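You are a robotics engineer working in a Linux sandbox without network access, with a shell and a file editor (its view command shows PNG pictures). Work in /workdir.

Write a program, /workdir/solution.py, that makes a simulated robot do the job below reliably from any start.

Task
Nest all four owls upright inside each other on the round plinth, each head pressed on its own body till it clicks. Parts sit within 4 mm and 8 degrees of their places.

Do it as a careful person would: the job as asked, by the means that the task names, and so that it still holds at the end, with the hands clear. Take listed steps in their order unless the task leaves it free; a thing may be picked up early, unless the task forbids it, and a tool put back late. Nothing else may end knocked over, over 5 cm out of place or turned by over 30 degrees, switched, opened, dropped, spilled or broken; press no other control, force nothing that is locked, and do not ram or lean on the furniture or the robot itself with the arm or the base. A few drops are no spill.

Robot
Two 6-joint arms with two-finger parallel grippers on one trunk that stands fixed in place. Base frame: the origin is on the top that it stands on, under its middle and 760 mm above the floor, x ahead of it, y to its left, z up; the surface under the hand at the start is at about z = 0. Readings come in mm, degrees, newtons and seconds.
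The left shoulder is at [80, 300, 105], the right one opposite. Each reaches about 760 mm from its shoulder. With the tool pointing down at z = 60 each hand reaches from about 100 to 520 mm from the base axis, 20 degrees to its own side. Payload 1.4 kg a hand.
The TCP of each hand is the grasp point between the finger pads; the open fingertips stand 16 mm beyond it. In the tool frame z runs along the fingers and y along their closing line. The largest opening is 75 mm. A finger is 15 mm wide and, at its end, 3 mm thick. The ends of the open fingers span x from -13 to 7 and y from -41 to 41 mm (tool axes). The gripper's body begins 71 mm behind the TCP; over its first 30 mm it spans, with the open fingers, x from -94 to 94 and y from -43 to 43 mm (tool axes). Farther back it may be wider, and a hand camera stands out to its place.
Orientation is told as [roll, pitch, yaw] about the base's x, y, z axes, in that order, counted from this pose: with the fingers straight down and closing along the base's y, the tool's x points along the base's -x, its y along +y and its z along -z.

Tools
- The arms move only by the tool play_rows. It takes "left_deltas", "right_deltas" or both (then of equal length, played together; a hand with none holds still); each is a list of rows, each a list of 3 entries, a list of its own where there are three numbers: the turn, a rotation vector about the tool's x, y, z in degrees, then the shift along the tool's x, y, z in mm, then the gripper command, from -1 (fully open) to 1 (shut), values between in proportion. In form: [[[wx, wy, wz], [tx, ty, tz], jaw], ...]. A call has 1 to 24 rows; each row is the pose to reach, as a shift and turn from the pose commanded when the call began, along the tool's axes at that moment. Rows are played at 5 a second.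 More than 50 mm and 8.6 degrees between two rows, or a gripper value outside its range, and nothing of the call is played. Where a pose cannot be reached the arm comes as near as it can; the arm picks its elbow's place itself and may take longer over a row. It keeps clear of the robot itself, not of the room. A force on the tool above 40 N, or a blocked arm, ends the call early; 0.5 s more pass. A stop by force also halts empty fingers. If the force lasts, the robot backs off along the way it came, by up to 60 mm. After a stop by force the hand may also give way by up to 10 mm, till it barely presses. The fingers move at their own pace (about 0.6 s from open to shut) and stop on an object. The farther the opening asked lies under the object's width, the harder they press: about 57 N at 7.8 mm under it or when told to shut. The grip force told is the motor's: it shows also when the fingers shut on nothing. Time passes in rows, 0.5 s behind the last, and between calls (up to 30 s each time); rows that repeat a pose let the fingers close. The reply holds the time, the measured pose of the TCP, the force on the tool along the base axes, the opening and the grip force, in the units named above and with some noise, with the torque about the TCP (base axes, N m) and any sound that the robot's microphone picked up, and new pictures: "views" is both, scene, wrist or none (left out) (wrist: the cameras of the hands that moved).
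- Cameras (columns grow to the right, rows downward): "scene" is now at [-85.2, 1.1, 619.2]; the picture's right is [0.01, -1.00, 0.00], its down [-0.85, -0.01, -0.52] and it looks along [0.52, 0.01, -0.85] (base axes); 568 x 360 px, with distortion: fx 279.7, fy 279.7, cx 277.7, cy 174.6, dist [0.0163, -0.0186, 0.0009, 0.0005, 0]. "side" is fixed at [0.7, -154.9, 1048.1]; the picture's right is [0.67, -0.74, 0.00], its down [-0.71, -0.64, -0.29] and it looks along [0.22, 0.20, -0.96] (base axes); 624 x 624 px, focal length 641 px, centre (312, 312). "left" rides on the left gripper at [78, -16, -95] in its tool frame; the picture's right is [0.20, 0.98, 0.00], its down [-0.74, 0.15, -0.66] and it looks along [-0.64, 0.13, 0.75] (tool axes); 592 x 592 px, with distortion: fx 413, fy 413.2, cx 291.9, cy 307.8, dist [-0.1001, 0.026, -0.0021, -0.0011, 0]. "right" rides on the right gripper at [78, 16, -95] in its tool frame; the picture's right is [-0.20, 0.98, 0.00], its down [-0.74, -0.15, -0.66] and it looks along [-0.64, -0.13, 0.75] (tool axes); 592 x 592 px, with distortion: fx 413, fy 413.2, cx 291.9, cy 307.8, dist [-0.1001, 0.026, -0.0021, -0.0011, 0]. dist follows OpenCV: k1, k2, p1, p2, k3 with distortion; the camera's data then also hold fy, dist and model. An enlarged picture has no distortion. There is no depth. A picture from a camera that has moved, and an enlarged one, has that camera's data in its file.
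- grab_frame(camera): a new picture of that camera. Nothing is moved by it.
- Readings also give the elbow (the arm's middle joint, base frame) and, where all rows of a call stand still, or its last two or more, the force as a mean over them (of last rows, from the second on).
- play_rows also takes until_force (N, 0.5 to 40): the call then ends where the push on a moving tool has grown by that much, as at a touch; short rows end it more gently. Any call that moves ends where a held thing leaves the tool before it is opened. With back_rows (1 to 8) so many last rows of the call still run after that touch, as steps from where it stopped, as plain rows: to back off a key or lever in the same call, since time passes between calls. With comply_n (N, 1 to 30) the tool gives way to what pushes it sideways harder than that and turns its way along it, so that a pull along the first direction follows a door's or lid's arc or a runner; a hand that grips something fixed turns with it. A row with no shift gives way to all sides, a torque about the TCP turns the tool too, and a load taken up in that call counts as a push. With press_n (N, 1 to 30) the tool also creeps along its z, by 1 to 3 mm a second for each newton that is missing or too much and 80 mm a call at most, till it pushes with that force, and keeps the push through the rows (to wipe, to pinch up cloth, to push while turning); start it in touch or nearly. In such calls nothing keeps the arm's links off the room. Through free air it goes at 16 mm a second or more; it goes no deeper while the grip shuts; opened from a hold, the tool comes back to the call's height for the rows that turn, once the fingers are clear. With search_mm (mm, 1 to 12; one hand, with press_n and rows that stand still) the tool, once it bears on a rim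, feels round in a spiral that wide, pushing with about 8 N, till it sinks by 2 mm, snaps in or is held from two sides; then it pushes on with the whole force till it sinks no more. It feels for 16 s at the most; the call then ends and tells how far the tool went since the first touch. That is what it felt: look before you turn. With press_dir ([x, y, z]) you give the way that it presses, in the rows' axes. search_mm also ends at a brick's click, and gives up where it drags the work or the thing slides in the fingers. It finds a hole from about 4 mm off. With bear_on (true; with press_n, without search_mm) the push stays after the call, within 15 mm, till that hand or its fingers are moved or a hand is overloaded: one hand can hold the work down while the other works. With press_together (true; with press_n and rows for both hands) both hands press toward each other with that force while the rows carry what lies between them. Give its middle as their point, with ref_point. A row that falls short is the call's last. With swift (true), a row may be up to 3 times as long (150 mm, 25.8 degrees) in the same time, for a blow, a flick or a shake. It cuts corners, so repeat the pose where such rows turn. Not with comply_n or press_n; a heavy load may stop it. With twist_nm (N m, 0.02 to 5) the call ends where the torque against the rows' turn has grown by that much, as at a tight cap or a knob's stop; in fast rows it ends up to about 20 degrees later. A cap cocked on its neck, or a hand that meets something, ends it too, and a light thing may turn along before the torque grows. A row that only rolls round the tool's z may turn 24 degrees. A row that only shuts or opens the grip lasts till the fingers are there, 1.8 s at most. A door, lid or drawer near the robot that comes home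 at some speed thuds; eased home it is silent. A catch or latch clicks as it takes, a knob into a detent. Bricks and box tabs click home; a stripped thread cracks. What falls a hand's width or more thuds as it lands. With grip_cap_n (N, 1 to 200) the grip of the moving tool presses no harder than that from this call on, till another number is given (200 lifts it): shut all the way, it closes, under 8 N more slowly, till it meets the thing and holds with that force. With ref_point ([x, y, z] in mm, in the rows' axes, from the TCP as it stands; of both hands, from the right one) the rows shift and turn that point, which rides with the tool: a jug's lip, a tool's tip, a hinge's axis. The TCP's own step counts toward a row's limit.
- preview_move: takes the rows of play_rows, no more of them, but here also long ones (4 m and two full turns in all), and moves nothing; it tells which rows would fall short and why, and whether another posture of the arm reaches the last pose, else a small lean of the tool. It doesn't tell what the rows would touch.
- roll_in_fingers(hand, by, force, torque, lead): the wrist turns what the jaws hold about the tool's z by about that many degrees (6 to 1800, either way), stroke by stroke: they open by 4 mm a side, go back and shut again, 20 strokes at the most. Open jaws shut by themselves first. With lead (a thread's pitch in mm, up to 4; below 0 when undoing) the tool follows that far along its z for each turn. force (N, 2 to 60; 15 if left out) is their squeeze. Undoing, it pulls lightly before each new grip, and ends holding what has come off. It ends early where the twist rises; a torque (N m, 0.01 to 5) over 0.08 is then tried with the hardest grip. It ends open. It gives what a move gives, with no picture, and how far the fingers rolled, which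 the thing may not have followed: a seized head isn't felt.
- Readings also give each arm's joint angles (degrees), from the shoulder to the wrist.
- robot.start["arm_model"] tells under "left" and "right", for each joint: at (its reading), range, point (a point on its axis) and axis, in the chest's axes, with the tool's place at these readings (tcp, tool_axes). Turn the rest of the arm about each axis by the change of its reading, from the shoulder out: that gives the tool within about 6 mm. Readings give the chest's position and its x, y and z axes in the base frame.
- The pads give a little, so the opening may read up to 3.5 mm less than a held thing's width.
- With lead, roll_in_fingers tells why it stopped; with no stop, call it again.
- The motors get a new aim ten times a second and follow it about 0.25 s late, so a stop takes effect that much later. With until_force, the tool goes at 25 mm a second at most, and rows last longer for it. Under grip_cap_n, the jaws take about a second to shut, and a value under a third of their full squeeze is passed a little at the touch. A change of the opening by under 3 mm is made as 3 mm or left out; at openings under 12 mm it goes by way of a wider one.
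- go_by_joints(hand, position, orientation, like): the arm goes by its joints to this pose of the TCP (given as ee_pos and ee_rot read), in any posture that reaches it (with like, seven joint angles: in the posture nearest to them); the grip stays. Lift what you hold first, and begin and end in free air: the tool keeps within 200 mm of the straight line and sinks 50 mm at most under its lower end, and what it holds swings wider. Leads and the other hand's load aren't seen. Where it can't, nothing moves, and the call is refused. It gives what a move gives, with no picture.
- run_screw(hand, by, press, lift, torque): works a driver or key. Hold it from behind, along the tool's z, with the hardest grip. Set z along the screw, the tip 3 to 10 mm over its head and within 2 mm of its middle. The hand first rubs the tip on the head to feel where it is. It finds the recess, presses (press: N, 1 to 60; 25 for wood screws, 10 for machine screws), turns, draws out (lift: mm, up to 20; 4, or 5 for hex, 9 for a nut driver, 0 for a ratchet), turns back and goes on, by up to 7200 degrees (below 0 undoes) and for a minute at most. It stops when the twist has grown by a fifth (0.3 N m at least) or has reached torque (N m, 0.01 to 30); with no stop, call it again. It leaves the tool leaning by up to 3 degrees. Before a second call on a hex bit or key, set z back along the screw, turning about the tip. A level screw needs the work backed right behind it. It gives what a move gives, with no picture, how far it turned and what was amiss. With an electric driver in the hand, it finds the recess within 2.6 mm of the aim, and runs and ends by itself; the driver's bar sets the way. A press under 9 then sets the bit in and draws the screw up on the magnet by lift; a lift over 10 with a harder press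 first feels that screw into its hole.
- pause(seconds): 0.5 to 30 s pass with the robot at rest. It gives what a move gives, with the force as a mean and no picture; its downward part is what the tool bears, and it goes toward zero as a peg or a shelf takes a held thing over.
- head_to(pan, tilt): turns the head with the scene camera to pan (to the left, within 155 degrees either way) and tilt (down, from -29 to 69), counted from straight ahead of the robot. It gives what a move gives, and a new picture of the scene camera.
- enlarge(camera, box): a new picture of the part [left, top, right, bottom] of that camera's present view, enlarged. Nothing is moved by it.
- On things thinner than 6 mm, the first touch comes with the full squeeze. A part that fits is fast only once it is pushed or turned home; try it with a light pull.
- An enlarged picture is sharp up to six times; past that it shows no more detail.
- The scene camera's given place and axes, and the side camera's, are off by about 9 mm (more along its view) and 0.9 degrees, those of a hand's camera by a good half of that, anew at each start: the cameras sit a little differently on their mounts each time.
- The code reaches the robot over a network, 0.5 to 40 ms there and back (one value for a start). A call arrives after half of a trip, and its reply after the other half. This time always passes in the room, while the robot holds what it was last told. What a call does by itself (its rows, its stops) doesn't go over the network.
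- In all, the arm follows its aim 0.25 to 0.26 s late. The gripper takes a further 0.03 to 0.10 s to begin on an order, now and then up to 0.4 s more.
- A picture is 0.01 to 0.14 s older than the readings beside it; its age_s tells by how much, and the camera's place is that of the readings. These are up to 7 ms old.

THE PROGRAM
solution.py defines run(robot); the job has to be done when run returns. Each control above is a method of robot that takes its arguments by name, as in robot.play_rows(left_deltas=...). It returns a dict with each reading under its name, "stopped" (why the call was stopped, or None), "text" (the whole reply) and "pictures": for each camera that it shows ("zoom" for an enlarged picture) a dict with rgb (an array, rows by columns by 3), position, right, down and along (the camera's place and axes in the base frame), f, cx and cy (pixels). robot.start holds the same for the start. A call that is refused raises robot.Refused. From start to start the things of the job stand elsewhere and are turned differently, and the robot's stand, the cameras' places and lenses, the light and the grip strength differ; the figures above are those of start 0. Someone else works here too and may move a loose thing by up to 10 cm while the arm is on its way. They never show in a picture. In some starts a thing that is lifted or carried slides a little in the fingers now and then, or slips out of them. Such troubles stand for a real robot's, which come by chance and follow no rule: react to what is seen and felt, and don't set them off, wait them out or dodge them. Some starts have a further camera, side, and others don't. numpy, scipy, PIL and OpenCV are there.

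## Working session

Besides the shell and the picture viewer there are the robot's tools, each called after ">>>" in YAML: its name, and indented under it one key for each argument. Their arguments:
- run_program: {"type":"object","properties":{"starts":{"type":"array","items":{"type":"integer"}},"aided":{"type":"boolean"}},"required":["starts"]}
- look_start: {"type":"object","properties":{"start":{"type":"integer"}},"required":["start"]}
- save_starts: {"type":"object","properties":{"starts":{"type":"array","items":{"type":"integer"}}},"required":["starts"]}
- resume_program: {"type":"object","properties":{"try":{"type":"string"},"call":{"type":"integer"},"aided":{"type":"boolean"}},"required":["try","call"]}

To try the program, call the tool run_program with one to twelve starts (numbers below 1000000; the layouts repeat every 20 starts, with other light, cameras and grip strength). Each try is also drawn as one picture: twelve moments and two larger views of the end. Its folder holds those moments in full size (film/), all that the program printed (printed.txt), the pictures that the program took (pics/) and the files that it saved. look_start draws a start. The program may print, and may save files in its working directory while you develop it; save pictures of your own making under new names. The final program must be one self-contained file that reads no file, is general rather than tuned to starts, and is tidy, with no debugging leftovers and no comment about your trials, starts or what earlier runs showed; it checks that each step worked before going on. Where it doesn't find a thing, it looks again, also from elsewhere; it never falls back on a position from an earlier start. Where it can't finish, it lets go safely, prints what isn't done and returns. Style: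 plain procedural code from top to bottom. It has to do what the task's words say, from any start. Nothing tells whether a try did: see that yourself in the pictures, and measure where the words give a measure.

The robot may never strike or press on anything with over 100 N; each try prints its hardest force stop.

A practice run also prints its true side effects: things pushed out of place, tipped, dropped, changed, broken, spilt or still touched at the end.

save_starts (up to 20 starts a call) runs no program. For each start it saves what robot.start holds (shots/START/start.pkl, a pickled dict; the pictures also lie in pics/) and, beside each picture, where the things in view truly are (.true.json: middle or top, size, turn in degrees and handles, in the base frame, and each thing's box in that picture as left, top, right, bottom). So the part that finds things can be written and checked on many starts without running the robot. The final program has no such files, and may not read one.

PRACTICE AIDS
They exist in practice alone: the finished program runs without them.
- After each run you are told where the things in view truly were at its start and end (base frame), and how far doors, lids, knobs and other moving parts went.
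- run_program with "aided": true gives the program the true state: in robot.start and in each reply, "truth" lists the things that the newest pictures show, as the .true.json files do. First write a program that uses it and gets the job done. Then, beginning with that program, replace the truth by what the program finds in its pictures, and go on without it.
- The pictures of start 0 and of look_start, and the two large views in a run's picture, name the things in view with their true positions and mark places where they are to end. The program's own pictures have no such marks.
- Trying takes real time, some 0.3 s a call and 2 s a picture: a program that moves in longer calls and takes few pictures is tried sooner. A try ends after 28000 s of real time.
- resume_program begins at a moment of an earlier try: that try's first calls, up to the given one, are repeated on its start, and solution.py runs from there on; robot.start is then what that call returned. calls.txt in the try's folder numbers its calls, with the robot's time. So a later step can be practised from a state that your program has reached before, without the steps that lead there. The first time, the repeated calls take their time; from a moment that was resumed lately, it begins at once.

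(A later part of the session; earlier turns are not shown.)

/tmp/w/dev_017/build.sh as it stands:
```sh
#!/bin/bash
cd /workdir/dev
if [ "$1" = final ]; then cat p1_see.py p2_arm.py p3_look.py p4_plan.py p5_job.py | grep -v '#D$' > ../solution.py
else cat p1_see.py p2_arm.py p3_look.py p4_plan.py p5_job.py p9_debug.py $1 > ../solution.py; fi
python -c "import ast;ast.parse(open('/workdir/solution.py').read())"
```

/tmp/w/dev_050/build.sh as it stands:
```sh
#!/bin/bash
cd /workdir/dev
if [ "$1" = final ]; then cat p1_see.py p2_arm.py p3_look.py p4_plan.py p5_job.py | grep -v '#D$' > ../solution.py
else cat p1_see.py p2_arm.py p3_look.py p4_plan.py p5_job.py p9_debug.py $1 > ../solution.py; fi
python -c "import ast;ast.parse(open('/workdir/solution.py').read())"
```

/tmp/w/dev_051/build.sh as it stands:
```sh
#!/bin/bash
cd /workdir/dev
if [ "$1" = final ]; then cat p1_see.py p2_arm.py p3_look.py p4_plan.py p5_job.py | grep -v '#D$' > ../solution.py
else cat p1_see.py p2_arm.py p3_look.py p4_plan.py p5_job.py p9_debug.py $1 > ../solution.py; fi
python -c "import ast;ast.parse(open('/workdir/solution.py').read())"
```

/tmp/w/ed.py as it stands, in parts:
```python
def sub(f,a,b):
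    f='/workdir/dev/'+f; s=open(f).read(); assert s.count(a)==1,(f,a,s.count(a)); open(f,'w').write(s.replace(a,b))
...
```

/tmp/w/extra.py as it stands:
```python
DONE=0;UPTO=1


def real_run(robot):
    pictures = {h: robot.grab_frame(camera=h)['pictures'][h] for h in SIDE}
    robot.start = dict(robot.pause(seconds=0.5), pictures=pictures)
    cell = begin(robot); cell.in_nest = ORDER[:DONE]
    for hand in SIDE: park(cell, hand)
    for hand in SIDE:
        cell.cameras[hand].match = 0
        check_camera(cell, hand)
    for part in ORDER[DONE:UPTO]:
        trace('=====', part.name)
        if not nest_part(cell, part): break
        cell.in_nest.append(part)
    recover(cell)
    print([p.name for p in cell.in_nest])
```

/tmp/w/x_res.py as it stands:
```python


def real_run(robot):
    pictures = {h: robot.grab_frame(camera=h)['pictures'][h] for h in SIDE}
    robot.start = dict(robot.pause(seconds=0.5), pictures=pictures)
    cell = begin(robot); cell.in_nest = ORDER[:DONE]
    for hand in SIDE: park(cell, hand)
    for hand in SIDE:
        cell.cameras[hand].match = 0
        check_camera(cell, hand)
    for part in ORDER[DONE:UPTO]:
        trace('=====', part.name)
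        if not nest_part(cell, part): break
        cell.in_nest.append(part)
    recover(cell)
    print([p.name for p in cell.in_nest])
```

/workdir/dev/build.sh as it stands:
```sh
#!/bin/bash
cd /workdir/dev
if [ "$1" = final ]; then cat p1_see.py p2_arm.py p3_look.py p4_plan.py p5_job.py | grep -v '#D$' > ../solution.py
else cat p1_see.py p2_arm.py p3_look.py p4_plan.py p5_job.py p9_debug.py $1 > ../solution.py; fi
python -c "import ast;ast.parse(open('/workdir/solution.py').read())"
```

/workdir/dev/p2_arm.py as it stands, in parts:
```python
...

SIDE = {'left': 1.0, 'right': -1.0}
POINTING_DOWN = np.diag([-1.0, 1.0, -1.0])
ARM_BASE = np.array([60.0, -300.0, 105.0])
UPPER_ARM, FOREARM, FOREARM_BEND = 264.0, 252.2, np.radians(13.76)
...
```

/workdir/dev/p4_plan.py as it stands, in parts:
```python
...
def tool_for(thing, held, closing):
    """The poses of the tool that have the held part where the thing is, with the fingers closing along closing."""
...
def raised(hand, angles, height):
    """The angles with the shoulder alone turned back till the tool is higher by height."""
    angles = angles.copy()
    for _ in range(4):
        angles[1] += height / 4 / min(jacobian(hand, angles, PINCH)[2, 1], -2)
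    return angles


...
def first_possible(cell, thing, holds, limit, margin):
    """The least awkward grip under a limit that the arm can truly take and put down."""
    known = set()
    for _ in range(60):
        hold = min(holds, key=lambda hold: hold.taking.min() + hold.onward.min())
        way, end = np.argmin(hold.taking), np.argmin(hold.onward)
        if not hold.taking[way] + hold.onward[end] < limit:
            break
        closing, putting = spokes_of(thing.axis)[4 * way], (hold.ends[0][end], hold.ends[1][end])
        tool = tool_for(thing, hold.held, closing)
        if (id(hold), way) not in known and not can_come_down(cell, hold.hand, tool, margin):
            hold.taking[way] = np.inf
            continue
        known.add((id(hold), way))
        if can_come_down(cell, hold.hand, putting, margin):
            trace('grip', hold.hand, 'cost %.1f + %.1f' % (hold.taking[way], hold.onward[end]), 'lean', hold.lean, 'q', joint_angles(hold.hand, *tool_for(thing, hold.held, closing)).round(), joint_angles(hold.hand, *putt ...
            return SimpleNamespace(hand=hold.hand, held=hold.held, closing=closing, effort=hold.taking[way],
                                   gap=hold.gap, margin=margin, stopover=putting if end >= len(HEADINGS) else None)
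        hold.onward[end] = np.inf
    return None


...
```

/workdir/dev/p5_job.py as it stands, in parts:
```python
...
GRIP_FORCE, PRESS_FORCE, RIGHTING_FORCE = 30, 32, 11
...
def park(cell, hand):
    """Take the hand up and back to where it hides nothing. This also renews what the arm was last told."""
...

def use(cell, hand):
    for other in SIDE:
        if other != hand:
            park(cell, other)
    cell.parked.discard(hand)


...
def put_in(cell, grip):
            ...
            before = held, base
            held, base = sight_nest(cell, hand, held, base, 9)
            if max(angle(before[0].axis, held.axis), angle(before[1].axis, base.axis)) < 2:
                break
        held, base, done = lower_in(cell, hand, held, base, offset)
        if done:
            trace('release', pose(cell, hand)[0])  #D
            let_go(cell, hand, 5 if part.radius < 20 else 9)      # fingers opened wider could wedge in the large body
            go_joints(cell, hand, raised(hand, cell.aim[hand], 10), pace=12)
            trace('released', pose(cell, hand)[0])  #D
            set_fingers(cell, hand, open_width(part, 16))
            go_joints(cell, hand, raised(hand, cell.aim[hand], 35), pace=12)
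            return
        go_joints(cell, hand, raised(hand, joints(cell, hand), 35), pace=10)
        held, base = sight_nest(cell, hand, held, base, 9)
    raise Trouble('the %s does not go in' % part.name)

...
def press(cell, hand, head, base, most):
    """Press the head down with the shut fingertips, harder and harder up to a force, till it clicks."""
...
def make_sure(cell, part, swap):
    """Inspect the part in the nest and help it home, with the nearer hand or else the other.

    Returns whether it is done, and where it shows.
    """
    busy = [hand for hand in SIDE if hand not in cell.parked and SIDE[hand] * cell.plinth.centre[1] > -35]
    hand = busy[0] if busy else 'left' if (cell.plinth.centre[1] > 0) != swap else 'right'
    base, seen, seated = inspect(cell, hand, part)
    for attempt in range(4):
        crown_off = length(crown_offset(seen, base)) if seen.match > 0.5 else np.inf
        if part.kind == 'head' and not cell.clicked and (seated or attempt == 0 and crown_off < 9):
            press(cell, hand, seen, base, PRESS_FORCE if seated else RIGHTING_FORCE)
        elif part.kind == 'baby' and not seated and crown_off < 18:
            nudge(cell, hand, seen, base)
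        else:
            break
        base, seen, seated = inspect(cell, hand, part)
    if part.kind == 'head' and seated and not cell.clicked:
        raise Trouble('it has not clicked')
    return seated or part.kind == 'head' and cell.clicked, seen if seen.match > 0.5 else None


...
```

>>> resume_program:
  try: "051_start3000"
  call: 43

```text
start 3000: the program ran to its end; ended at 234 s after 188 calls; force stops 0; side effects: none; picture: runs/054_start3000/film.png
truly, at the start (base frame, mm): large owl body middle [348.0, -235.0, 32.0], turned -105.0 degrees; medium owl body middle [228.0, -101.0, 28.0], turned 88.0 degrees; small owl body middle [326.0, -101.0, 24.0], turned 38.0 degrees; baby owl middle [280.0, -195.0, 30.0], turned 149.0 degrees; large owl head middle [257.0, 287.0, 34.0], turned -105.0 degrees; medium owl head middle [282.0, 110.0, 26.0], turned -64.0 degrees; small owl head middle [202.0, 154.0, 25.0], turned -10.0 degrees; milk jug middle [445.0, 405.0, 50.0], turned -170.0 degrees; owl body board middle [300.0, -185.0, 4.0], turned -90.0 degrees; teapot lid middle [599.0, 283.0, 129.0], turned 110.0 degrees; leaflet middle [585.0, -210.0, 133.0], turned -90.0 degrees; teapot middle [600.0, 280.0, 59.0], turned 110.0 degrees; owl head board middle [223.0, 213.0, 4.0], turned -83.0 degrees; poetry book middle [350.0, -510.0, 33.0], turned 85.0 degrees; travel book middle [350.0, -510.0, 12.0], turned 98.0 degrees; sugar bowl lid middle [530.0, 80.0, 76.0], turned 90.0 degrees
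truly, at the end (base frame, mm): large owl body middle [300.0, 10.0, 37.0], turned -166.0 degrees; medium owl body middle [228.0, -101.0, 28.0], turned 88.0 degrees; small owl body middle [326.0, -101.0, 24.0], turned 38.0 degrees; baby owl middle [280.0, -195.0, 30.0], turned 149.0 degrees; large owl head middle [257.0, 287.0, 34.0], turned -105.0 degrees; medium owl head middle [282.0, 110.0, 26.0], turned -64.0 degrees; small owl head middle [202.0, 154.0, 25.0], turned -10.0 degrees; kettle lid middle [534.0, 546.0, 215.0], turned to -0.0 degrees (shut 0.0, open 82.0); water jug middle [290.0, 620.0, 105.0], turned 110.0 degrees; milk jug middle [445.0, 405.0, 50.0], turned -170.0 degrees; poetry book middle [350.0, -510.0, 33.0], turned 85.0 degrees; travel book middle [350.0, -510.0, 12.0], turned 98.0 degrees; kettle middle [507.0, 553.0, 114.0], turned 165.0 degrees; owl head board middle [223.0, 213.0, 4.0], turned -83.0 degrees; teapot lid middle [599.0, 283.0, 129.0], turned 110.0 degrees; owl body board middle [300.0, -185.0, 4.0], turned -90.0 degrees
truly, parts that move: kettle lid turns from 0 (shut) to 82 (open) degrees: -0 at the start, -0 to -0 on the way, -0 at the end
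large body: the right arm stopped: stopped in row 5 (right hand): the held thing left the tool; the commanded pose is now the measured one
while clearing the hands: the large body is no longer in the fingers
['large body']
```

```bash
cd /workdir; cut -c1-190 runs/054_start3000/trace.txt | head -120
```

```text
3 camera left [7.8 -4.5 -7.6] 1.00
3 camera right [-1.9 6.6 -0.2] 0.99
12 camera left [7.4 -4.3 -7.4] 0.96
18 camera right [-2.3 6.6 -0.1] 0.95
18 ===== large body
25    spot far 1.00 paper 0 plinth [301.9 -1.8 8.4] [0.01 0.01 1.00] m 0.82
26    lead 0.04
27    spot far 1.02 paper 0 large head [259.5 277.1 29.2] [0.28 0.06 0.96] m 0.83
27    lead -0.34
28    spot far 1.01 paper 0 large head [461.0 -239.6 24.4] [-0.01 0.01 1.00] m 0.79
28    lead -0.19
29    lead 0.03
30    lead 0.10
30   thing large body [455.0 -237.0 31.0] tilt 179 m 0.00
30   thing plinth [301.0 -2.0 9.0] tilt 0 m 0.00
32 preview 15 right hand would fall short: row 18, 20, 21, 22 (row 18: the arm would meet the robot's body; short by 16.0 mm and 1.0 degrees; no clear posture reach
34 preview 15 right hand would fall short: row 20, 21, 22 (row 20: the arm would meet the robot's body; short by 8.0 mm and 0.0 degrees; no clear posture reaches th
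35 preview 15 right hand would fall short: row 11, 12, 13, 14, 15, 16, 17, 18, 19, 20, 21, 22 (row 11: the arm would meet the robot's body; short by 33.0 mm and 10.
36 preview 15 right hand would fall short: row 17, 18, 19, 20, 21, 22 (row 17: the arm would meet the robot's body; short by 27.0 mm and 7.0 degrees; no clear postu
37 grip right cost 0.0 + 42.5 lean -130 q [2.0 3.0 134.0 -4.0 69.0 -19.0] [11.0 35.0 96.0 77.0 119.0 -42.0] stopover [340.0 -360.0 29.0] [-0.50 -0.87 0.00]
40    again large body [455.4 -227.8 0.1] [-0.07 -0.06 -1.00] m 0.85
40    rival large head [455.5 -227.5 5.3] [0.06 0.06 1.00] m 0.57
42 grip right cost 0.2 + 33.9 lean -138 q [11.0 12.0 125.0 6.0 89.0 -5.0] [-58.0 4.0 141.0 57.0 54.0 54.0] stopover [240.0 -340.0 29.2] [0.50 0.86 -0.11]
45    again large body [453.0 -232.0 6.6] [-0.07 -0.08 -0.99] m 0.76
45    rival large head [456.4 -231.2 10.7] [0.09 0.09 0.99] m 0.66
49    follow large body [455.6 -228.7 10.6] [-0.07 -0.08 -0.99] m 0.78
54    follow large body [459.4 -227.6 8.2] [-0.12 -0.09 -0.99] m 0.61
56 pinch miss [-0.61 -0.35 -0.39]
59    follow large body [455.2 -225.4 90.9] [-0.09 -0.08 -0.99] m 0.95
59 held [-0.7 -0.0 7.7] [0.67 -0.00 0.74] open 57.00
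72 down at [2.3 2.2 -5.6] [-1.6, 0.5, 5.5]
88    lead 0.05
89    spot far 1.02 paper 0 large head [258.1 282.0 29.0] [0.28 0.06 0.96] m 0.84
89    lead -0.32
90    spot far 1.00 paper 0 large body [226.7 -359.6 36.0] [0.44 0.85 0.28] m 0.87
90    lead 0.66
90   thing large body [227.0 -361.0 35.0] tilt 74 m 0.87
90   thing plinth [300.0 3.0 9.0] tilt 0 m 0.00
92 grip right cost 3.3 + 1.0 lean 34 q [17.0 17.0 123.0 73.0 114.0 -43.0] [53.0 6.0 118.0 23.0 94.0 7.0]  [299.6 2.9 37.5] [0.00 0.00 1.00]
95    again large body [229.1 -367.0 38.3] [0.40 0.90 0.15] m 0.89
97 grip right cost 1.1 + 4.6 lean 44 q [17.0 12.0 126.0 70.0 115.0 -45.0] [61.0 4.0 122.0 20.0 120.0 36.0]  [301.2 -3.6 41.2] [0.00 0.00 1.00]
100    again large body [229.5 -366.8 38.5] [0.40 0.90 0.16] m 0.93
104    follow large body [234.2 -362.1 41.0] [0.39 0.90 0.17] m 0.90
109    follow large body [237.5 -359.1 42.3] [0.39 0.90 0.19] m 0.92
111 pinch miss [-0.1 0.2 1.6]
113 TEXT ['stopped in row 5 (right hand): the held thing left the tool; the commanded pose is now the measured one']
113 TROUBLE the right arm stopped: stopped in row 5 (right hand): the held thing left the tool; the commanded pose is now the measured one
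130    lead 0.04
131    spot far 1.02 paper 0 large head [260.1 275.6 29.0] [0.28 0.06 0.96] m 0.86
131    lead -0.37
132    spot far 1.00 paper 0 large body [217.0 -386.9 29.6] [0.01 0.01 1.00] m 0.90
132    lead 0.27
132   thing large body [218.0 -388.0 28.0] tilt 1 m 0.90
132   thing plinth [302.0 -3.0 9.0] tilt 0 m 0.00
134 grip right cost 0.0 + 0.2 lean 12 q [-29.0 -21.0 138.0 52.0 94.0 15.0] [51.0 24.0 90.0 54.0 91.0 6.0]  [301.6 -3.4 37.5] [0.00 0.00 1.00]
137    again large body [200.7 -369.6 18.3] [0.11 0.02 0.99] m 0.82
141    again large body [202.7 -372.4 20.4] [0.11 0.03 0.99] m 0.84
145    follow large body [206.1 -372.2 21.1] [0.11 0.03 0.99] m 0.86
149    follow large body [209.7 -371.3 21.0] [0.11 0.03 0.99] m 0.81
151 pinch miss [0.68 0.30 0.92]
154    follow large body [212.0 -365.9 104.9] [0.11 0.03 0.99] m 0.80
154 held [2.5 0.2 19.2] [-0.18 -0.00 -0.98] open 57.00
160    nest foot 83.5 off [-45.0 -25.6] tilt 4.5 m 0.82 0.95 base [310.7 -7.1 3.9] [-0.01 0.08]
162    nest foot 42.7 off [-3.9 4.0] tilt 4.2 m 0.83 0.92 base [312.3 -5.6 7.2] [-0.00 0.08]
169 steer to 21 by [3.9 -4.0 -21.7]
170    nest foot 19.5 off [0.86 0.56] tilt 2.1 m 0.88 0.92 base [311.0 -4.2 7.8] [-0.00 0.08]
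172 steer to 21 by [-0.9 -0.6 1.5]
173    nest foot 19.7 off [0.14 -0.61] tilt 1.9 m 0.87 0.92 base [310.8 -3.9 7.7] [-0.00 0.08]
176 steer to 13.50 by [-0.1 0.6 -6.2]
177    nest foot 14.6 off [0.13 -0.09] tilt 1.5 m 0.86 0.90 base [310.6 -3.5 8.1] [-0.00 0.08]
177 release [309.2 -0.4 57.0]
180 released [308.8 -0.3 60.2]
185    inspect seated 1 foot 13.5 off [0.20 -0.03] tilt 0.4 m 0.97 0.92 base [309.5 -10.6 6.0] [0.00 0.08]
```

```bash
cd /workdir; cat > /tmp/w/e3.py <<'E'
exec(open('/tmp/w/ed.py').read())
sub('p5_job.py','raised(hand, cell.aim[hand], 10), pace=12','raised(hand, cell.aim[hand], 12), pace=12')
sub('p5_job.py','''        use(cell, hand)
        for heading, roll in ((0, 90), (35, 90), (70, 90), (35, 0), (35, -90), (0, -90)):''','''        use(cell, hand)
        cell.width[hand] = 0
        for heading, roll in ((0, 115), (0, 70), (35, 90), (70, 90), (35, 0), (35, -90), (0, -90), (0, -115)):''')
E
python /tmp/w/e3.py;  (echo "DONE=6;UPTO=7"; cat /tmp/w/x_res.py) > /tmp/w/extra.py; dev/build.sh /tmp/w/extra.py
```

```text
(no output)
```

>>> resume_program:
  try: "051_start3075"
  call: 423

```text
start 3075: the program ran to its end; ended at 465 s after 145 calls; force stops 0; side effects: none; picture: runs/055_start3075/film.png
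truly, at the start (base frame, mm): large owl body middle [341.0, -219.0, 32.0], turned 100.0 degrees; medium owl body middle [240.0, -198.0, 28.0], turned -121.0 degrees; small owl body middle [329.0, -57.0, 24.0], turned -101.0 degrees; baby owl middle [372.0, -136.0, 30.0], turned -132.0 degrees; large owl head middle [189.0, 386.0, 31.0], turned -109.0 degrees; medium owl head middle [254.0, 196.0, 30.0], turned -63.0 degrees; small owl head middle [224.0, 277.0, 25.0], turned -84.0 degrees; milk jug middle [445.0, 455.0, 50.0], turned -170.0 degrees; poetry book middle [350.0, -460.0, 33.0], turned 85.0 degrees; owl head board middle [237.0, 265.0, 4.0], turned -90.0 degrees; travel book middle [350.0, -460.0, 12.0], turned 98.0 degrees; teapot lid middle [599.0, 333.0, 129.0], turned 110.0 degrees; sugar bowl lid middle [530.0, 130.0, 76.0], turned 90.0 degrees; teapot middle [600.0, 330.0, 59.0], turned 110.0 degrees; owl body board middle [303.0, -132.0, 4.0], turned -91.0 degrees; sugar bowl middle [530.0, 130.0, 33.0], turned 90.0 degrees
truly, at the end (base frame, mm): large owl body middle [299.0, 60.0, 37.0], turned 151.0 degrees; large owl head middle [299.0, 60.0, 84.0], turned 171.0 degrees; medium owl head middle [299.0, 60.0, 75.0], turned -95.0 degrees; poetry book middle [350.0, -460.0, 33.0], turned 85.0 degrees; kettle lid middle [534.0, 596.0, 215.0], turned to -0.0 degrees (shut 0.0, open 82.0); travel book middle [350.0, -460.0, 12.0], turned 98.0 degrees; water jug middle [290.0, 670.0, 105.0], turned 110.0 degrees; milk jug middle [445.0, 455.0, 50.0], turned -170.0 degrees; owl head board middle [237.0, 265.0, 4.0], turned -90.0 degrees; kettle middle [507.0, 603.0, 114.0], turned 165.0 degrees; teapot lid middle [599.0, 333.0, 129.0], turned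 110.0 degrees
truly, parts that move: kettle lid turns from 0 (shut) to 82 (open) degrees: -0 at the start, -0 to -0 on the way, -0 at the end; kettle switch turns from 0 (shut) to 14 (open) degrees: 0 at the start, 0 to 0 on the way, 0 at the end
large head: it is not in its place
['large body', 'medium body', 'small body', 'baby', 'small head', 'medium head', 'large head']
```

```bash
cd /workdir; cut -c1-170 runs/055_start3075/trace.txt | head -120
```

```text
3 camera left [6.2 1.3 -3.7] 0.99
3 camera right [1.7 -2.2 -1.5] 0.89
12 camera left [6.4 1.4 -3.9] 0.96
18 camera right [8.3 2.3 -13.6] 0.51
21 camera right [2.4 -1.9 -2.7] 0.81
21 ===== large head
29    lead 0.35
32    seat foot 13.5 off [-0.92 0.38] tilt 0.1 m 0.98 0.79 base [307.6 61.2 8.6] [-0.03 -0.02]
32    inspect seated 0 foot 56.8 off [2.2 -2.2] tilt 0.0 m 0.01 0.98 base [305.7 60.9 37.0] [-0.03 -0.02]
32    loose seated 0 foot 54.8 off [-46.5 3.7] tilt 98.1 m 0.14 0.98 base [305.7 60.9 37.0] [-0.03 -0.02]
44    lead 0.17
45    lead 0.39
50    lead 0.39
57    spot far 1.00 paper 0 large head [157.2 491.6 32.1] [-0.01 -0.04 1.00] m 0.96
57    lead 0.96
57   thing large head [157.0 492.0 32.0] tilt 2 m 0.96
57   thing plinth [307.0 62.0 9.0] tilt 0 m 0.00
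59 grip left cost -0.9 + 0.0 lean 18 q [-61.0 -19.0 140.0 41.0 99.0 28.0] [44.0 8.0 103.0 51.0 90.0 -1.0]  [306.6 61.6 87.0] [-0.00 0.00 1.00]
62    again large head [139.2 484.2 26.5] [0.03 -0.00 1.00] m 0.92
66    follow large head [140.8 480.5 25.6] [0.04 -0.02 1.00] m 0.92
70    follow large head [143.3 479.7 26.0] [0.04 -0.02 1.00] m 0.91
75 pinch miss [0.3 0.6 -1.1]
78    follow large head [144.2 478.9 148.9] [0.04 -0.02 1.00] m 0.93
78 held [-0.7 0.1 7.3] [-0.28 -0.01 -0.96] open 56.80
84    nest foot 117.9 off [-33.2 18.3] tilt 2.6 m 0.84 0.88 base [305.5 59.4 38.6] [-0.04 -0.02]
86    nest foot 121.2 off [-3.4 -1.1] tilt 5.7 m 0.87 0.97 base [307.7 60.9 38.6] [-0.04 -0.02]
88    nest foot 109.8 off [1.0 -2.0] tilt 8.4 m 0.84 0.94 base [307.4 60.5 38.4] [-0.04 -0.02]
90 steer to 93 by [-1.0 2.0 -16.8]
91    nest foot 92.1 off [0.55 0.50] tilt 5.1 m 0.89 0.94 base [306.2 60.0 38.2] [-0.04 -0.03]
98 steer to 70 by [-0.6 -0.5 -22.1]
99    nest foot 69.7 off [0.65 0.33] tilt 1.9 m 0.89 0.85 base [304.6 58.9 37.5] [-0.03 -0.03]
106 steer to 64 by [-0.7 -0.3 -5.7]
107    nest foot 63.0 off [0.50 -0.01] tilt 1.0 m 0.92 0.94 base [304.3 58.7 37.8] [-0.03 -0.03]
108 steer to 60 by [-0.5 0.0 -3.0]
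109    nest foot 59.7 off [-0.05 -0.27] tilt 0.5 m 0.91 0.94 base [304.3 58.5 37.5] [-0.03 -0.03]
109 release [300.2 59.0 93.5]
112 released [300.1 59.0 101.3]
117    seat foot 13.4 off [-0.90 0.41] tilt 0.3 m 0.83 0.85 base [308.2 62.4 8.7] [-0.03 -0.03]
117    inspect seated 1 foot 55.0 off [1.5 -1.8] tilt 0.0 m 0.82 0.83 base [306.5 62.1 37.1] [-0.03 -0.03]
120    base large body [305.3 60.1 36.5] [-0.02 -0.04 1.00] m 0.90
122    base large body [305.0 60.0 36.8] [-0.02 -0.04 1.00] m 0.91
132 tip miss [-0.4 -0.1 -1.9]
134 press 5 [-0.1, 1.0, 8.1] slip [0.10 -0.20 -0.60] 
135 TEXT ['heard: snap']
135 press 8 [-0.2, 0.1, 9.2] slip [0.1 0.7 -1.8] CLICK
136 press 11 [0.3, 1.3, 12.0] slip [-0.7 -0.2 -2.3] CLICK
137    pressed large head [306.6 59.1 82.1] [-0.03 -0.03 1.00] m 0.82
142    seat foot 12.5 off [-0.56 -0.10] tilt 0.8 m 0.89 0.83 base [308.3 63.0 8.7] [-0.03 -0.03]
142    inspect seated 1 foot 54.5 off [1.9 -2.1] tilt 0.0 m 0.60 0.89 base [306.7 62.3 36.2] [-0.04 -0.02]
```

```bash
cd /workdir; (echo "DONE=4;UPTO=5"; cat /tmp/w/x_res.py) > /tmp/w/extra.py; dev/build.sh /tmp/w/extra.py
```

```text
(no output)
```

>>> resume_program:
  try: "051_start3097"
  call: 240

```text
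start 3097: the program ran to its end; ended at 401 s after 218 calls; force stops 0; side effects: none; picture: runs/056_start3097/film.png
truly, at the start (base frame, mm): large owl body middle [311.0, -239.0, 30.0], turned 170.0 degrees; medium owl body middle [196.0, -28.0, 25.0], turned -58.0 degrees; small owl body middle [295.0, -46.0, 24.0], turned 47.0 degrees; baby owl middle [240.0, -172.0, 30.0], turned -78.0 degrees; large owl head middle [235.0, 356.0, 32.0], turned 155.0 degrees; medium owl head middle [187.0, 187.0, 30.0], turned -90.0 degrees; small owl head middle [144.0, 252.0, 23.0], turned -6.0 degrees; teapot lid middle [549.0, 333.0, 129.0], turned 110.0 degrees; teapot middle [550.0, 330.0, 59.0], turned 110.0 degrees; milk jug middle [395.0, 455.0, 50.0], turned -170.0 degrees; sugar bowl lid middle [480.0, 130.0, 76.0], turned 90.0 degrees; leaflet middle [550.0, -165.0, 133.0], turned -88.0 degrees; sugar bowl middle [480.0, 130.0, 33.0], turned 90.0 degrees; poetry book middle [300.0, -460.0, 33.0], turned 85.0 degrees; travel book middle [300.0, -460.0, 12.0], turned 98.0 degrees; owl head board middle [187.0, 265.0, 4.0], turned -90.0 degrees
truly, at the end (base frame, mm): large owl body middle [249.0, 61.0, 37.0], turned -113.0 degrees; medium owl body middle [249.0, 61.0, 37.0], turned -72.0 degrees; small owl body middle [249.0, 62.0, 37.0], turned 62.0 degrees; baby owl middle [250.0, 62.0, 47.0], turned -49.0 degrees; large owl head middle [235.0, 356.0, 32.0], turned 155.0 degrees; medium owl head middle [187.0, 187.0, 30.0], turned -90.0 degrees; small owl head middle [249.0, 62.0, 66.0], turned -49.0 degrees; kettle lid middle [484.0, 596.0, 215.0], turned to -0.0 degrees (shut 0.0, open 82.0); poetry book middle [300.0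, -460.0, 33.0], turned 85.0 degrees; milk jug middle [395.0, 455.0, 50.0], turned -170.0 degrees; travel book middle [300.0, -460.0, 12.0], turned 98.0 degrees; water jug middle [240.0, 670.0, 105.0], turned 110.0 degrees; teapot lid middle [549.0, 333.0, 129.0], turned 110.0 degrees; kettle middle [457.0, 603.0, 114.0], turned 165.0 degrees; owl head board middle [187.0, 265.0, 4.0], turned -90.0 degrees; teapot middle [550.0, 330.0, 59.0], turned 110.0 degrees
truly, parts that move: kettle lid turns from 0 (shut) to 82 (open) degrees: -0 at the start, -0 to -0 on the way, -0 at the end
small head: the right arm stopped: out of reach
['large body', 'medium body', 'small body', 'baby', 'small head']
```

```bash
cd /workdir; cut -c1-250 runs/056_start3097/trace.txt | head -120
```

```text
3 camera left [1.5 -3.6 -1.4] 0.96
3 camera right [8.1 1.6 0.8] 0.98
12 camera left [0.7 -3.9 -1.5] 0.94
18 camera right [9.2 1.6 0.4] 0.88
18 ===== small head
26    spot far 1.01 paper 0 small head [158.2 270.3 18.7] [-0.42 0.00 0.91] m 0.73
26    lead 0.63
26   thing small head [155.0 267.0 27.0] tilt 25 m 0.73
26   thing plinth [263.0 78.0 9.0] tilt 0 m 0.00
27 preview 15 right hand would fall short: row 20, 22 (row 20: the arm would meet the robot's body; short by 9.0 mm and 0.0 degrees; no clear posture reaches the la
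29 grip right cost 7.6 + 8.9 lean 52 q [76.0 61.0 35.0 64.0 63.0 -75.0] [77.0 -6.0 147.0 -9.0 92.0 2.0] stopover [140.1 40.5 17.0] [0.02 0.08 1.00]
33    again small head [142.1 267.2 30.1] [-0.42 -0.07 0.90] m 0.88
34 preview 15 right hand would fall short: row 18, 19, 20, 21, 22 (row 18: the arm would meet the other arm; short by 10.0 mm and 1.0 degrees; no clear posture reac
35 preview 15 left hand would fall short: row 10, 11, 12, 13, 14, 15, 16, 17, 18, 19, 20, 21, 22 (row 10: the arm would meet the other arm; short by 38.0 mm and 3.0
36 preview 15 right hand would fall short: row 19, 20, 21, 22 (row 19: the arm would meet the other arm; short by 9.0 mm and 0.0 degrees; no clear posture reaches t
37 preview 15 left hand would fall short: row 10, 11, 12, 13, 14, 15, 16, 17, 18, 19, 20, 21, 22 (row 10: the arm would meet the other arm; short by 22.0 mm and 2.0
38 preview 15 left hand would fall short: row 11, 12, 13, 14, 15, 16, 17, 18, 19, 20, 21, 22 (row 11: the arm would meet the other arm; short by 20.0 mm and 1.0 deg
40 grip right cost 15.5 + 10.3 lean 57 q [76.0 51.0 57.0 47.0 58.0 -74.0] [76.0 -11.0 151.0 -8.0 91.0 1.0] stopover [140.3 21.0 16.9] [0.04 0.16 0.99]
43    again small head [142.4 267.9 31.0] [-0.41 -0.10 0.91] m 0.88
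47    follow small head [140.2 267.0 33.0] [-0.43 -0.07 0.90] m 0.70
51    follow small head [138.2 266.4 30.9] [-0.41 -0.08 0.91] m 0.65
52 TEXT ["right hand out of reach, approached as far as the arm can: row 2 (row 2: the arm would meet the robot's body; short by 4.0 mm and 0.0 degrees)"]
52 TROUBLE the right arm stopped: out of reach
66    spot far 1.03 paper 0 small head [148.9 275.7 10.1] [-0.44 0.06 0.90] m 0.82
66    lead 0.70
66   thing small head [142.0 268.0 27.0] tilt 26 m 0.82
66   thing plinth [251.0 79.0 9.0] tilt 0 m 0.00
67 preview 15 right hand would fall short: row 20, 21, 22 (row 20: the arm would meet the robot's body; short by 10.0 mm and 0.0 degrees; no clear posture reaches t
68 preview 15 right hand would fall short: row 19, 20, 21, 22 (row 19: the arm would meet the other arm; short by 11.0 mm and 0.0 degrees; no clear posture reaches 
70 grip right cost 19.4 + 13.4 lean 64 q [75.0 63.0 35.0 64.0 53.0 -76.0] [76.0 -10.0 150.0 -7.0 91.0 1.0] stopover [139.9 19.6 17.5] [0.08 0.28 0.96]
74    again small head [139.5 268.1 27.4] [-0.40 -0.11 0.91] m 0.84
75 preview 15 left hand would fall short: row 9, 10, 11, 12, 13, 14, 15, 16, 17, 18, 19, 20, 21, 22 (row 9: the arm would meet the other arm; short by 8.0 mm and 1.
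76 preview 15 left hand would fall short: row 10, 11, 12, 13, 14, 15, 16, 17, 18, 19, 20, 21, 22 (row 10: the arm would meet the other arm; short by 38.0 mm and 3.0
77 preview 15 left hand would fall short: row 9, 10, 11, 12, 13, 14, 15, 16, 17, 18, 19, 20, 21, 22 (row 9: the arm would meet the other arm; short by 59.0 mm and 6
78 preview 15 left hand would fall short: row 9, 10, 11, 12, 13, 14, 15, 16, 17, 18, 19, 20, 21, 22 (row 9: the arm would meet the other arm; short by 43.0 mm and 5
79 preview 15 right hand would fall short: row 19, 20, 21, 22 (row 19: the arm would meet the robot's body; short by 9.0 mm and 0.0 degrees; no clear posture reache
80 preview 15 left hand would fall short: row 9, 10, 11, 12, 13, 14, 15, 16, 17, 18, 19, 20, 21, 22 (row 9: the arm would meet the other arm; short by 19.0 mm and 2
81 preview 15 left hand would fall short: row 11, 12, 13, 14, 15, 16, 17, 18, 19, 20, 21, 22 (row 11: the arm would meet the other arm; short by 21.0 mm and 1.0 deg
82 preview 15 left hand would fall short: row 10, 11, 12, 13, 14, 15, 16, 17, 18, 19, 20, 21, 22 (row 10: the arm would meet the other arm; short by 22.0 mm and 2.0
83 preview 15 left hand would fall short: row 9, 10, 11, 12, 13, 14, 15, 16, 17, 18, 19, 20, 21, 22 (row 9: the arm would meet the other arm; short by 7.0 mm and 1.
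84 preview 15 left hand would fall short: row 9, 10, 11, 12, 13, 14, 15, 16, 17, 18, 19, 20, 21, 22 (row 9: the arm would meet the other arm; short by 31.0 mm and 3
85 preview 15 right hand would fall short: row 20 (row 20: the arm would meet the robot's body; short by 5.0 mm and 0.0 degrees; another posture of the arm reaches 
86 preview 15 left hand would fall short: row 10, 11, 12, 13, 14, 15, 16, 17, 18, 19, 20, 21, 22 (row 10: the arm would meet the other arm; short by 52.0 mm and 6.0
87 preview 15 left hand would fall short: row 9, 10, 11, 12, 13, 14, 15, 16, 17, 18, 19, 20, 21, 22 (row 9: the arm would meet the other arm; short by 10.0 mm and 1
88 preview 15 left hand would fall short: row 10, 11, 12, 13, 14, 15, 16, 17, 18, 19, 20, 21, 22 (row 10: the arm would meet the other arm; short by 40.0 mm and 4.0
89 preview 15 left hand would fall short: row 9, 10, 11, 12, 13, 14, 15, 16, 17, 18, 19, 20, 21, 22 (row 9: the arm would meet the other arm; short by 63.0 mm and 6
90 preview 15 left hand would fall short: row 9, 10, 11, 12, 13, 14, 15, 16, 17, 18, 19, 20, 21, 22 (row 9: the arm would meet the other arm; short by 46.0 mm and 5
91 preview 15 right hand would fall short: row 18, 19, 20, 21, 22 (row 18: the arm would meet the other arm; short by 7.0 mm and 1.0 degrees; no clear posture reach
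92 preview 15 left hand would fall short: row 9, 10, 11, 12, 13, 14, 15, 16, 17, 18, 19, 20, 21, 22 (row 9: the arm would meet the other arm; short by 20.0 mm and 2
93 preview 15 left hand would fall short: row 11, 12, 13, 14, 15, 16, 17, 18, 19, 20, 21, 22 (row 11: the arm would meet the other arm; short by 19.0 mm and 1.0 deg
94 preview 15 left hand would fall short: row 10, 11, 12, 13, 14, 15, 16, 17, 18, 19, 20, 21, 22 (row 10: the arm would meet the other arm; short by 22.0 mm and 2.0
95 preview 15 left hand would fall short: row 9, 10, 11, 12, 13, 14, 15, 16, 17, 18, 19, 20, 21, 22 (row 9: the arm would meet the other arm; short by 9.0 mm and 1.
96 preview 15 left hand would fall short: row 9, 10, 11, 12, 13, 14, 15, 16, 17, 18, 19, 20, 21, 22 (row 9: the arm would meet the other arm; short by 33.0 mm and 4
98 grip right cost 26.7 + 10.5 lean 57 q [75.0 49.0 63.0 41.0 56.0 -74.0] [76.0 -11.0 151.0 -8.0 91.0 1.0] stopover [140.3 21.0 16.9] [0.04 0.16 0.99]
101    again small head [140.7 268.2 31.1] [-0.42 -0.08 0.90] m 0.89
105    follow small head [139.9 267.0 33.2] [-0.43 -0.07 0.90] m 0.68
111    follow small head [138.9 265.9 32.0] [-0.40 -0.08 0.91] m 0.58
119 pinch miss [-0.42 -0.38 0.38]
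122    follow small head [133.4 254.8 127.9] [-0.37 -0.16 0.92] m 0.88
122 held [-7.0 -0.4 7.5] [-0.78 0.03 -0.62] open 34.90
131 down at [0.9 6.0 7.8] [-0.6, -1.5, 5.4]
145    spot far 1.06 paper 0 small head [152.4 34.2 -7.7] [-0.26 -0.03 0.96] m 0.87
145    lead 0.87
145   thing small head [139.0 32.0 25.0] tilt 15 m 0.87
145   thing plinth [250.0 80.0 9.0] tilt 0 m 0.00
147 grip left cost 0.2 + 0.3 lean 26 q [82.0 -10.0 138.0 26.0 100.0 -14.0] [50.0 -10.0 125.0 39.0 92.0 4.0]  [249.7 79.6 71.7] [0.00 0.00 1.00]
150    again small head [132.2 -0.9 23.6] [0.02 0.06 1.00] m 0.86
154    again small head [134.9 -0.1 23.9] [0.01 0.05 1.00] m 0.82
158    follow small head [133.1 0.9 22.3] [0.01 0.04 1.00] m 0.94
165    follow small head [133.5 2.6 22.4] [0.02 0.06 1.00] m 0.96
167 pinch miss [-0.1 -0.3 -1.4]
170    follow small head [134.1 6.0 113.4] [0.02 0.05 1.00] m 0.88
170 held [1.1 0.4 11.4] [-0.40 0.01 -0.92] open 34.90
176    nest foot 93.3 off [-12.8 12.3] tilt 2.0 m 0.87 0.91 base [246.4 50.0 40.8] [0.00 0.05]
178    nest foot 92.9 off [3.4 -1.9] tilt 8.1 m 0.88 0.89 base [246.4 49.6 42.1] [0.01 0.05]
182 steer to 70 by [-3.4 1.9 -22.9]
183    nest foot 71.4 off [0.17 0.25] tilt 3.9 m 0.83 0.90 base [246.1 50.5 41.4] [0.01 0.05]
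184 steer to 64 by [-0.2 -0.2 -7.4]
185    nest foot 63.5 off [0.31 0.44] tilt 2.5 m 0.87 0.91 base [245.6 50.6 41.1] [0.00 0.05]
188 steer to 53.19 by [-0.3 -0.4 -10.3]
189    nest foot 53.8 off [0.04 0.16] tilt 1.0 m 0.85 0.87 base [245.9 51.0 40.8] [0.00 0.05]
189 release [243.3 56.4 85.3]
192 released [244.6 55.2 95.2]
197    seat foot 13.7 off [-1.1 1.2] tilt 0.2 m 0.98 0.87 base [246.4 46.0 9.8] [-0.00 0.05]
197    inspect seated 1 foot 51.5 off [-0.6 1.5] tilt 0.0 m 0.84 0.98 base [245.3 48.5 38.3] [0.00 0.05]
200    base large body [245.3 49.3 39.0] [-0.00 0.05 1.00] m 0.96
202    base large body [245.7 50.5 38.6] [-0.00 0.05 1.00] m 0.97
203 tip miss [0.16 0.16 0.16]
205 press 5 [-0.9, 0.8, 5.8] slip [-0.8 0.1 -2.8] 
206 press 8 [0.4, -0.6, 9.3] slip [-1.0 0.2 -3.2] 
207 press 11 [0.7, -2.0, 11.3] slip [-0.9 1.4 -3.7] 
208 TEXT ['heard: snap']
208 press 14 [0.1, -0.3, 12.7] slip [-1.6 1.3 -4.9] CLICK
209 press 17 [0.0, -0.7, 16.1] slip [-1.2 1.0 -5.3] CLICK
210    pressed small head [244.7 51.5 69.7] [0.00 0.05 1.00] m 0.84
215    seat foot 13.5 off [-0.9 1.1] tilt 0.1 m 0.99 0.86 base [245.7 45.8 10.0] [0.00 0.05]
215    inspect seated 1 foot 50.6 off [-0.9 1.7] tilt 0.0 m 0.73 0.99 base [244.8 48.3 38.4] [0.00 0.05]
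```

```bash
cd /workdir; cat > /tmp/w/e4.py <<'E'
exec(open('/tmp/w/ed.py').read())
sub('p2_arm.py',"SIDE = {'left': 1.0, 'right': -1.0}\n","SIDE = {'left': 1.0, 'right': -1.0}\nOTHER = {'left': 'right', 'right': 'left'}\n")
sub('p5_job.py','''    for other in SIDE:
        if other != hand:
            park(cell, other)
''','''    park(cell, OTHER[hand])
''')
sub('p4_plan.py','''        tool = tool_for(thing, hold.held, closing)
        if (id(hold)''','''        tool = tool_for(thing, hold.held, closing)
        park(cell, OTHER[hold.hand])
        if (id(hold)''')
E
python /tmp/w/e4.py; (echo "DONE=4;UPTO=5"; cat /tmp/w/x_res.py) > /tmp/w/extra.py; dev/build.sh /tmp/w/extra.py
```

```text
(no output)
```

>>> resume_program:
  try: "051_start3011"
  call: 275

```text
start 3011: the program ran to its end; ended at 298 s after 72 calls; force stops 0; side effects: none; picture: runs/057_start3011/film.png
truly, at the start (base frame, mm): large owl body middle [271.0, -248.0, 32.0], turned 159.0 degrees; medium owl body middle [211.0, -128.0, 24.0], turned 173.0 degrees; small owl body middle [340.0, -140.0, 24.0], turned -90.0 degrees; baby owl middle [278.0, -159.0, 30.0], turned -103.0 degrees; large owl head middle [258.0, 300.0, 35.0], turned -173.0 degrees; medium owl head middle [264.0, 101.0, 27.0], turned 31.0 degrees; small owl head middle [188.0, 232.0, 22.0], turned -31.0 degrees; milk jug middle [445.0, 405.0, 50.0], turned -170.0 degrees; owl body board middle [300.0, -185.0, 4.0], turned -90.0 degrees; teapot lid middle [599.0, 283.0, 129.0], turned 110.0 degrees; owl head board middle [237.0, 215.0, 4.0], turned -90.0 degrees; teapot middle [600.0, 280.0, 59.0], turned 110.0 degrees; leaflet middle [602.0, -199.0, 133.0], turned -92.0 degrees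; poetry book middle [350.0, -510.0, 33.0], turned 85.0 degrees; travel book middle [350.0, -510.0, 12.0], turned 98.0 degrees; sugar bowl lid middle [530.0, 80.0, 76.0], turned 90.0 degrees
truly, at the end (base frame, mm): large owl body middle [300.0, 11.0, 37.0], turned -141.0 degrees; medium owl body middle [300.0, 11.0, 37.0], turned 138.0 degrees; small owl body middle [300.0, 11.0, 37.0], turned -60.0 degrees; baby owl middle [300.0, 11.0, 47.0], turned -74.0 degrees; large owl head middle [258.0, 300.0, 35.0], turned -173.0 degrees; medium owl head middle [264.0, 101.0, 27.0], turned 31.0 degrees; small owl head middle [300.0, 11.0, 66.0], turned -121.0 degrees; kettle lid middle [534.0, 546.0, 215.0], turned to -0.0 degrees (shut 0.0, open 82.0); water jug middle [290.0, 620.0, 105.0], turned 110.0 degrees; poetry book middle [350.0, -510.0, 33.0], turned 85.0 degrees; travel book middle [350.0, -510.0, 12.0], turned 98.0 degrees; milk jug middle [445.0, 405.0, 50.0], turned -170.0 degrees; kettle middle [507.0, 553.0, 114.0], turned 165.0 degrees; owl head board middle [237.0, 215.0, 4.0], turned -90.0 degrees; owl body board middle [300.0, -185.0, 4.0], turned -90.0 degrees; teapot lid middle [599.0, 283.0, 129.0], turned 110.0 degrees
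truly, parts that move: kettle lid turns from 0 (shut) to 82 (open) degrees: -0 at the start, -0 to -0 on the way, -0 at the end
['large body', 'medium body', 'small body', 'baby', 'small head']
```

```bash
cd /workdir; cut -c1-170 runs/057_start3011/trace.txt | grep -v preview | head -90
```

```text
3 camera left [2.4 -0.7 -2.3] 0.88
3 camera right [-3.1 4.7 0.6] 0.97
12 camera left [3.0 -0.3 -3.2] 0.93
18 camera right [-2.5 5.3 -0.4] 0.83
18 ===== small head
29    seat foot 13.5 off [-0.16 0.59] tilt 0.2 m 0.96 0.82 base [294.7 10.6 9.8] [0.04 0.01]
29    inspect seated 0 foot 53.1 off [-6.7 3.8] tilt 18.9 m 0.92 0.96 base [295.5 11.4 38.3] [0.03 0.01]
29    loose seated 0 foot 53.1 off [-6.7 3.8] tilt 18.9 m 0.92 0.96 base [295.5 11.4 38.3] [0.03 0.01]
32    base large body [297.6 11.7 39.0] [0.03 0.01 1.00] m 0.96
34    base large body [297.6 12.1 37.5] [0.04 0.01 1.00] m 0.97
37 tip miss [-0.14 0.41 0.65]
39 press 5 [0.7, -1.8, 6.2] slip [0.20 0.30 -0.80] 
40 press 8 [-3.0, 1.9, 8.6] slip [0.1 0.9 -1.9] 
41 press 11 [0.6, 0.8, 12.5] slip [-0.2 0.6 -2.4] 
42    pressed small head [294.9 13.3 70.5] [0.33 -0.12 0.94] m 0.92
47    seat foot 13.6 off [-0.14 0.63] tilt 0.1 m 0.95 0.83 base [294.4 10.8 9.6] [0.04 0.01]
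47    inspect seated 1 foot 50.9 off [-0.44 0.81] tilt 0.0 m 0.79 0.95 base [295.3 11.7 38.2] [0.03 0.01]
50    base large body [297.4 11.7 39.1] [0.03 0.01 1.00] m 0.94
52    base large body [297.1 12.0 38.4] [0.04 0.01 1.00] m 0.96
57 tip miss [-0.4 -0.1 1.6]
59 press 5 [-1.4, 1.7, 5.0] slip [-0.50 0.20 -1.00] 
60 press 8 [0.3, -1.5, 9.9] slip [-0.3 -0.2 -1.5] 
61 press 11 [0.1, -1.7, 13.0] slip [-0.5 0.1 -2.0] 
62 TEXT ['heard: snap']
62 press 14 [-0.5, 0.3, 13.9] slip [-0.9 0.4 -3.4] CLICK
63 press 17 [-0.7, -0.2, 16.5] slip [-1.0 0.2 -3.8] CLICK
64    pressed small head [295.9 12.9 69.1] [0.03 0.01 1.00] m 0.79
69    seat foot 13.6 off [-0.16 0.69] tilt 0.2 m 0.95 0.82 base [293.9 10.2 9.2] [0.04 0.01]
69    inspect seated 0 foot 51.5 off [-5.9 3.7] tilt 17.2 m 0.81 0.95 base [294.8 11.1 37.8] [0.04 0.01]
69    loose seated 0 foot 51.5 off [-5.9 3.7] tilt 17.2 m 0.81 0.95 base [294.8 11.1 37.8] [0.04 0.01]
```

```bash
cd /workdir; python - <<'E'
import cv2,numpy as np
ims=[cv2.resize(cv2.imread('runs/057_start3011/v%03d.jpg'%n),(600,600)) for n in (29,47,69)]
cv2.imwrite('/tmp/w/m.png',np.hstack(ims))
E
```

```text
(no output)
```

View /tmp/w/m.png

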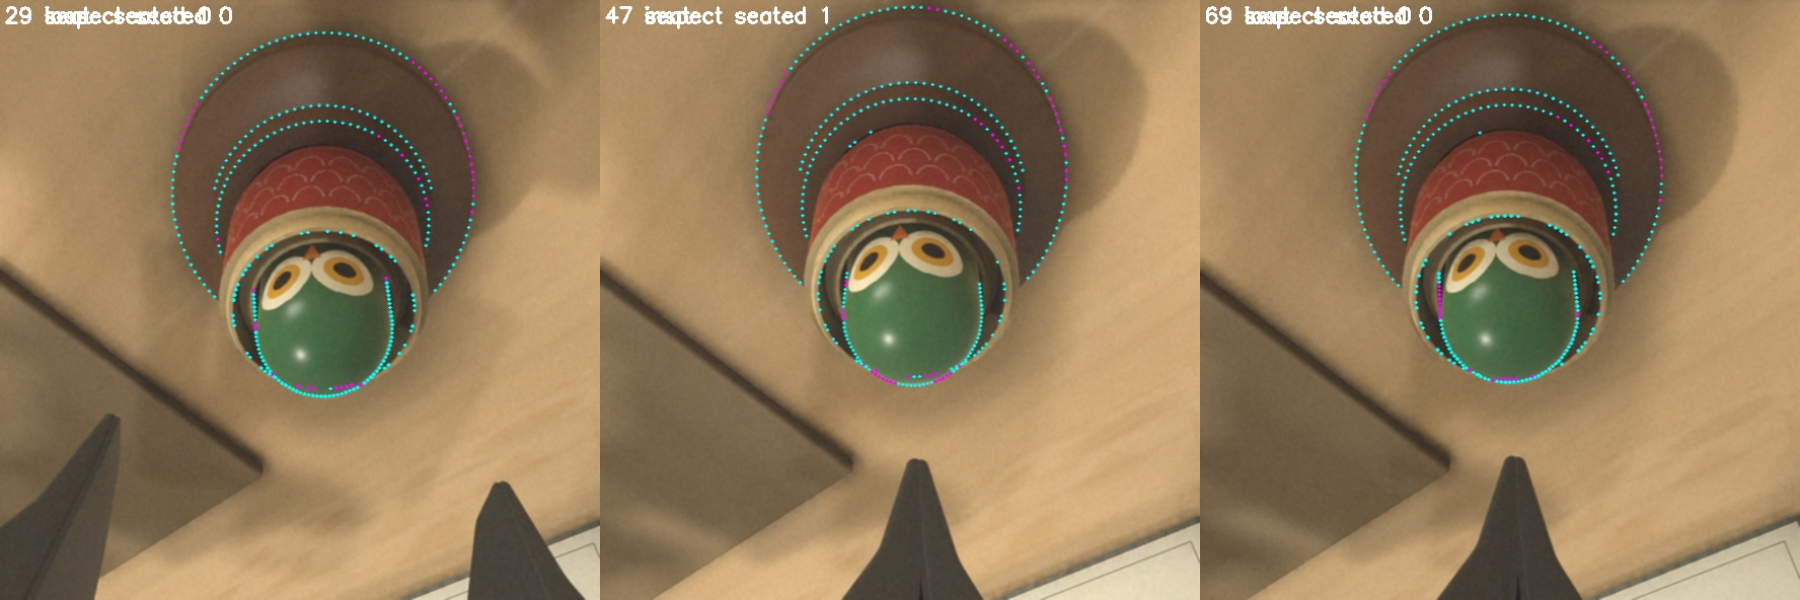

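```bash
cd /workdir; cat > /tmp/w/e5.py <<'E'
exec(open('/tmp/w/ed.py').read())
sub('p5_job.py','''        if part.kind == 'head' and not cell.clicked and (seated or attempt == 0 and crown_off < 9):
            press(cell, hand, seen, base, PRESS_FORCE if seated else RIGHTING_FORCE)
''','''        ready = seated or crown_off < 6      # a sunken head shows its crown more surely than its tilt
        if part.kind == 'head' and not cell.clicked and (ready or attempt == 0 and crown_off < 9):
            press(cell, hand, seen, base, PRESS_FORCE if ready else RIGHTING_FORCE)
''')
E
python /tmp/w/e5.py; dev/build.sh final; awk 'length>120' solution.py; grep -n "trace" solution.py; python -m pyflakes solution.py 2>&1 | head; wc -l solution.py; cp solution.py /tmp/w/solution_058.py; rm -rf /tmp/w/dev_058; cp -r dev /tmp/w/dev_058
```

```text
python3.13: No module named pyflakes
1950 solution.py
```

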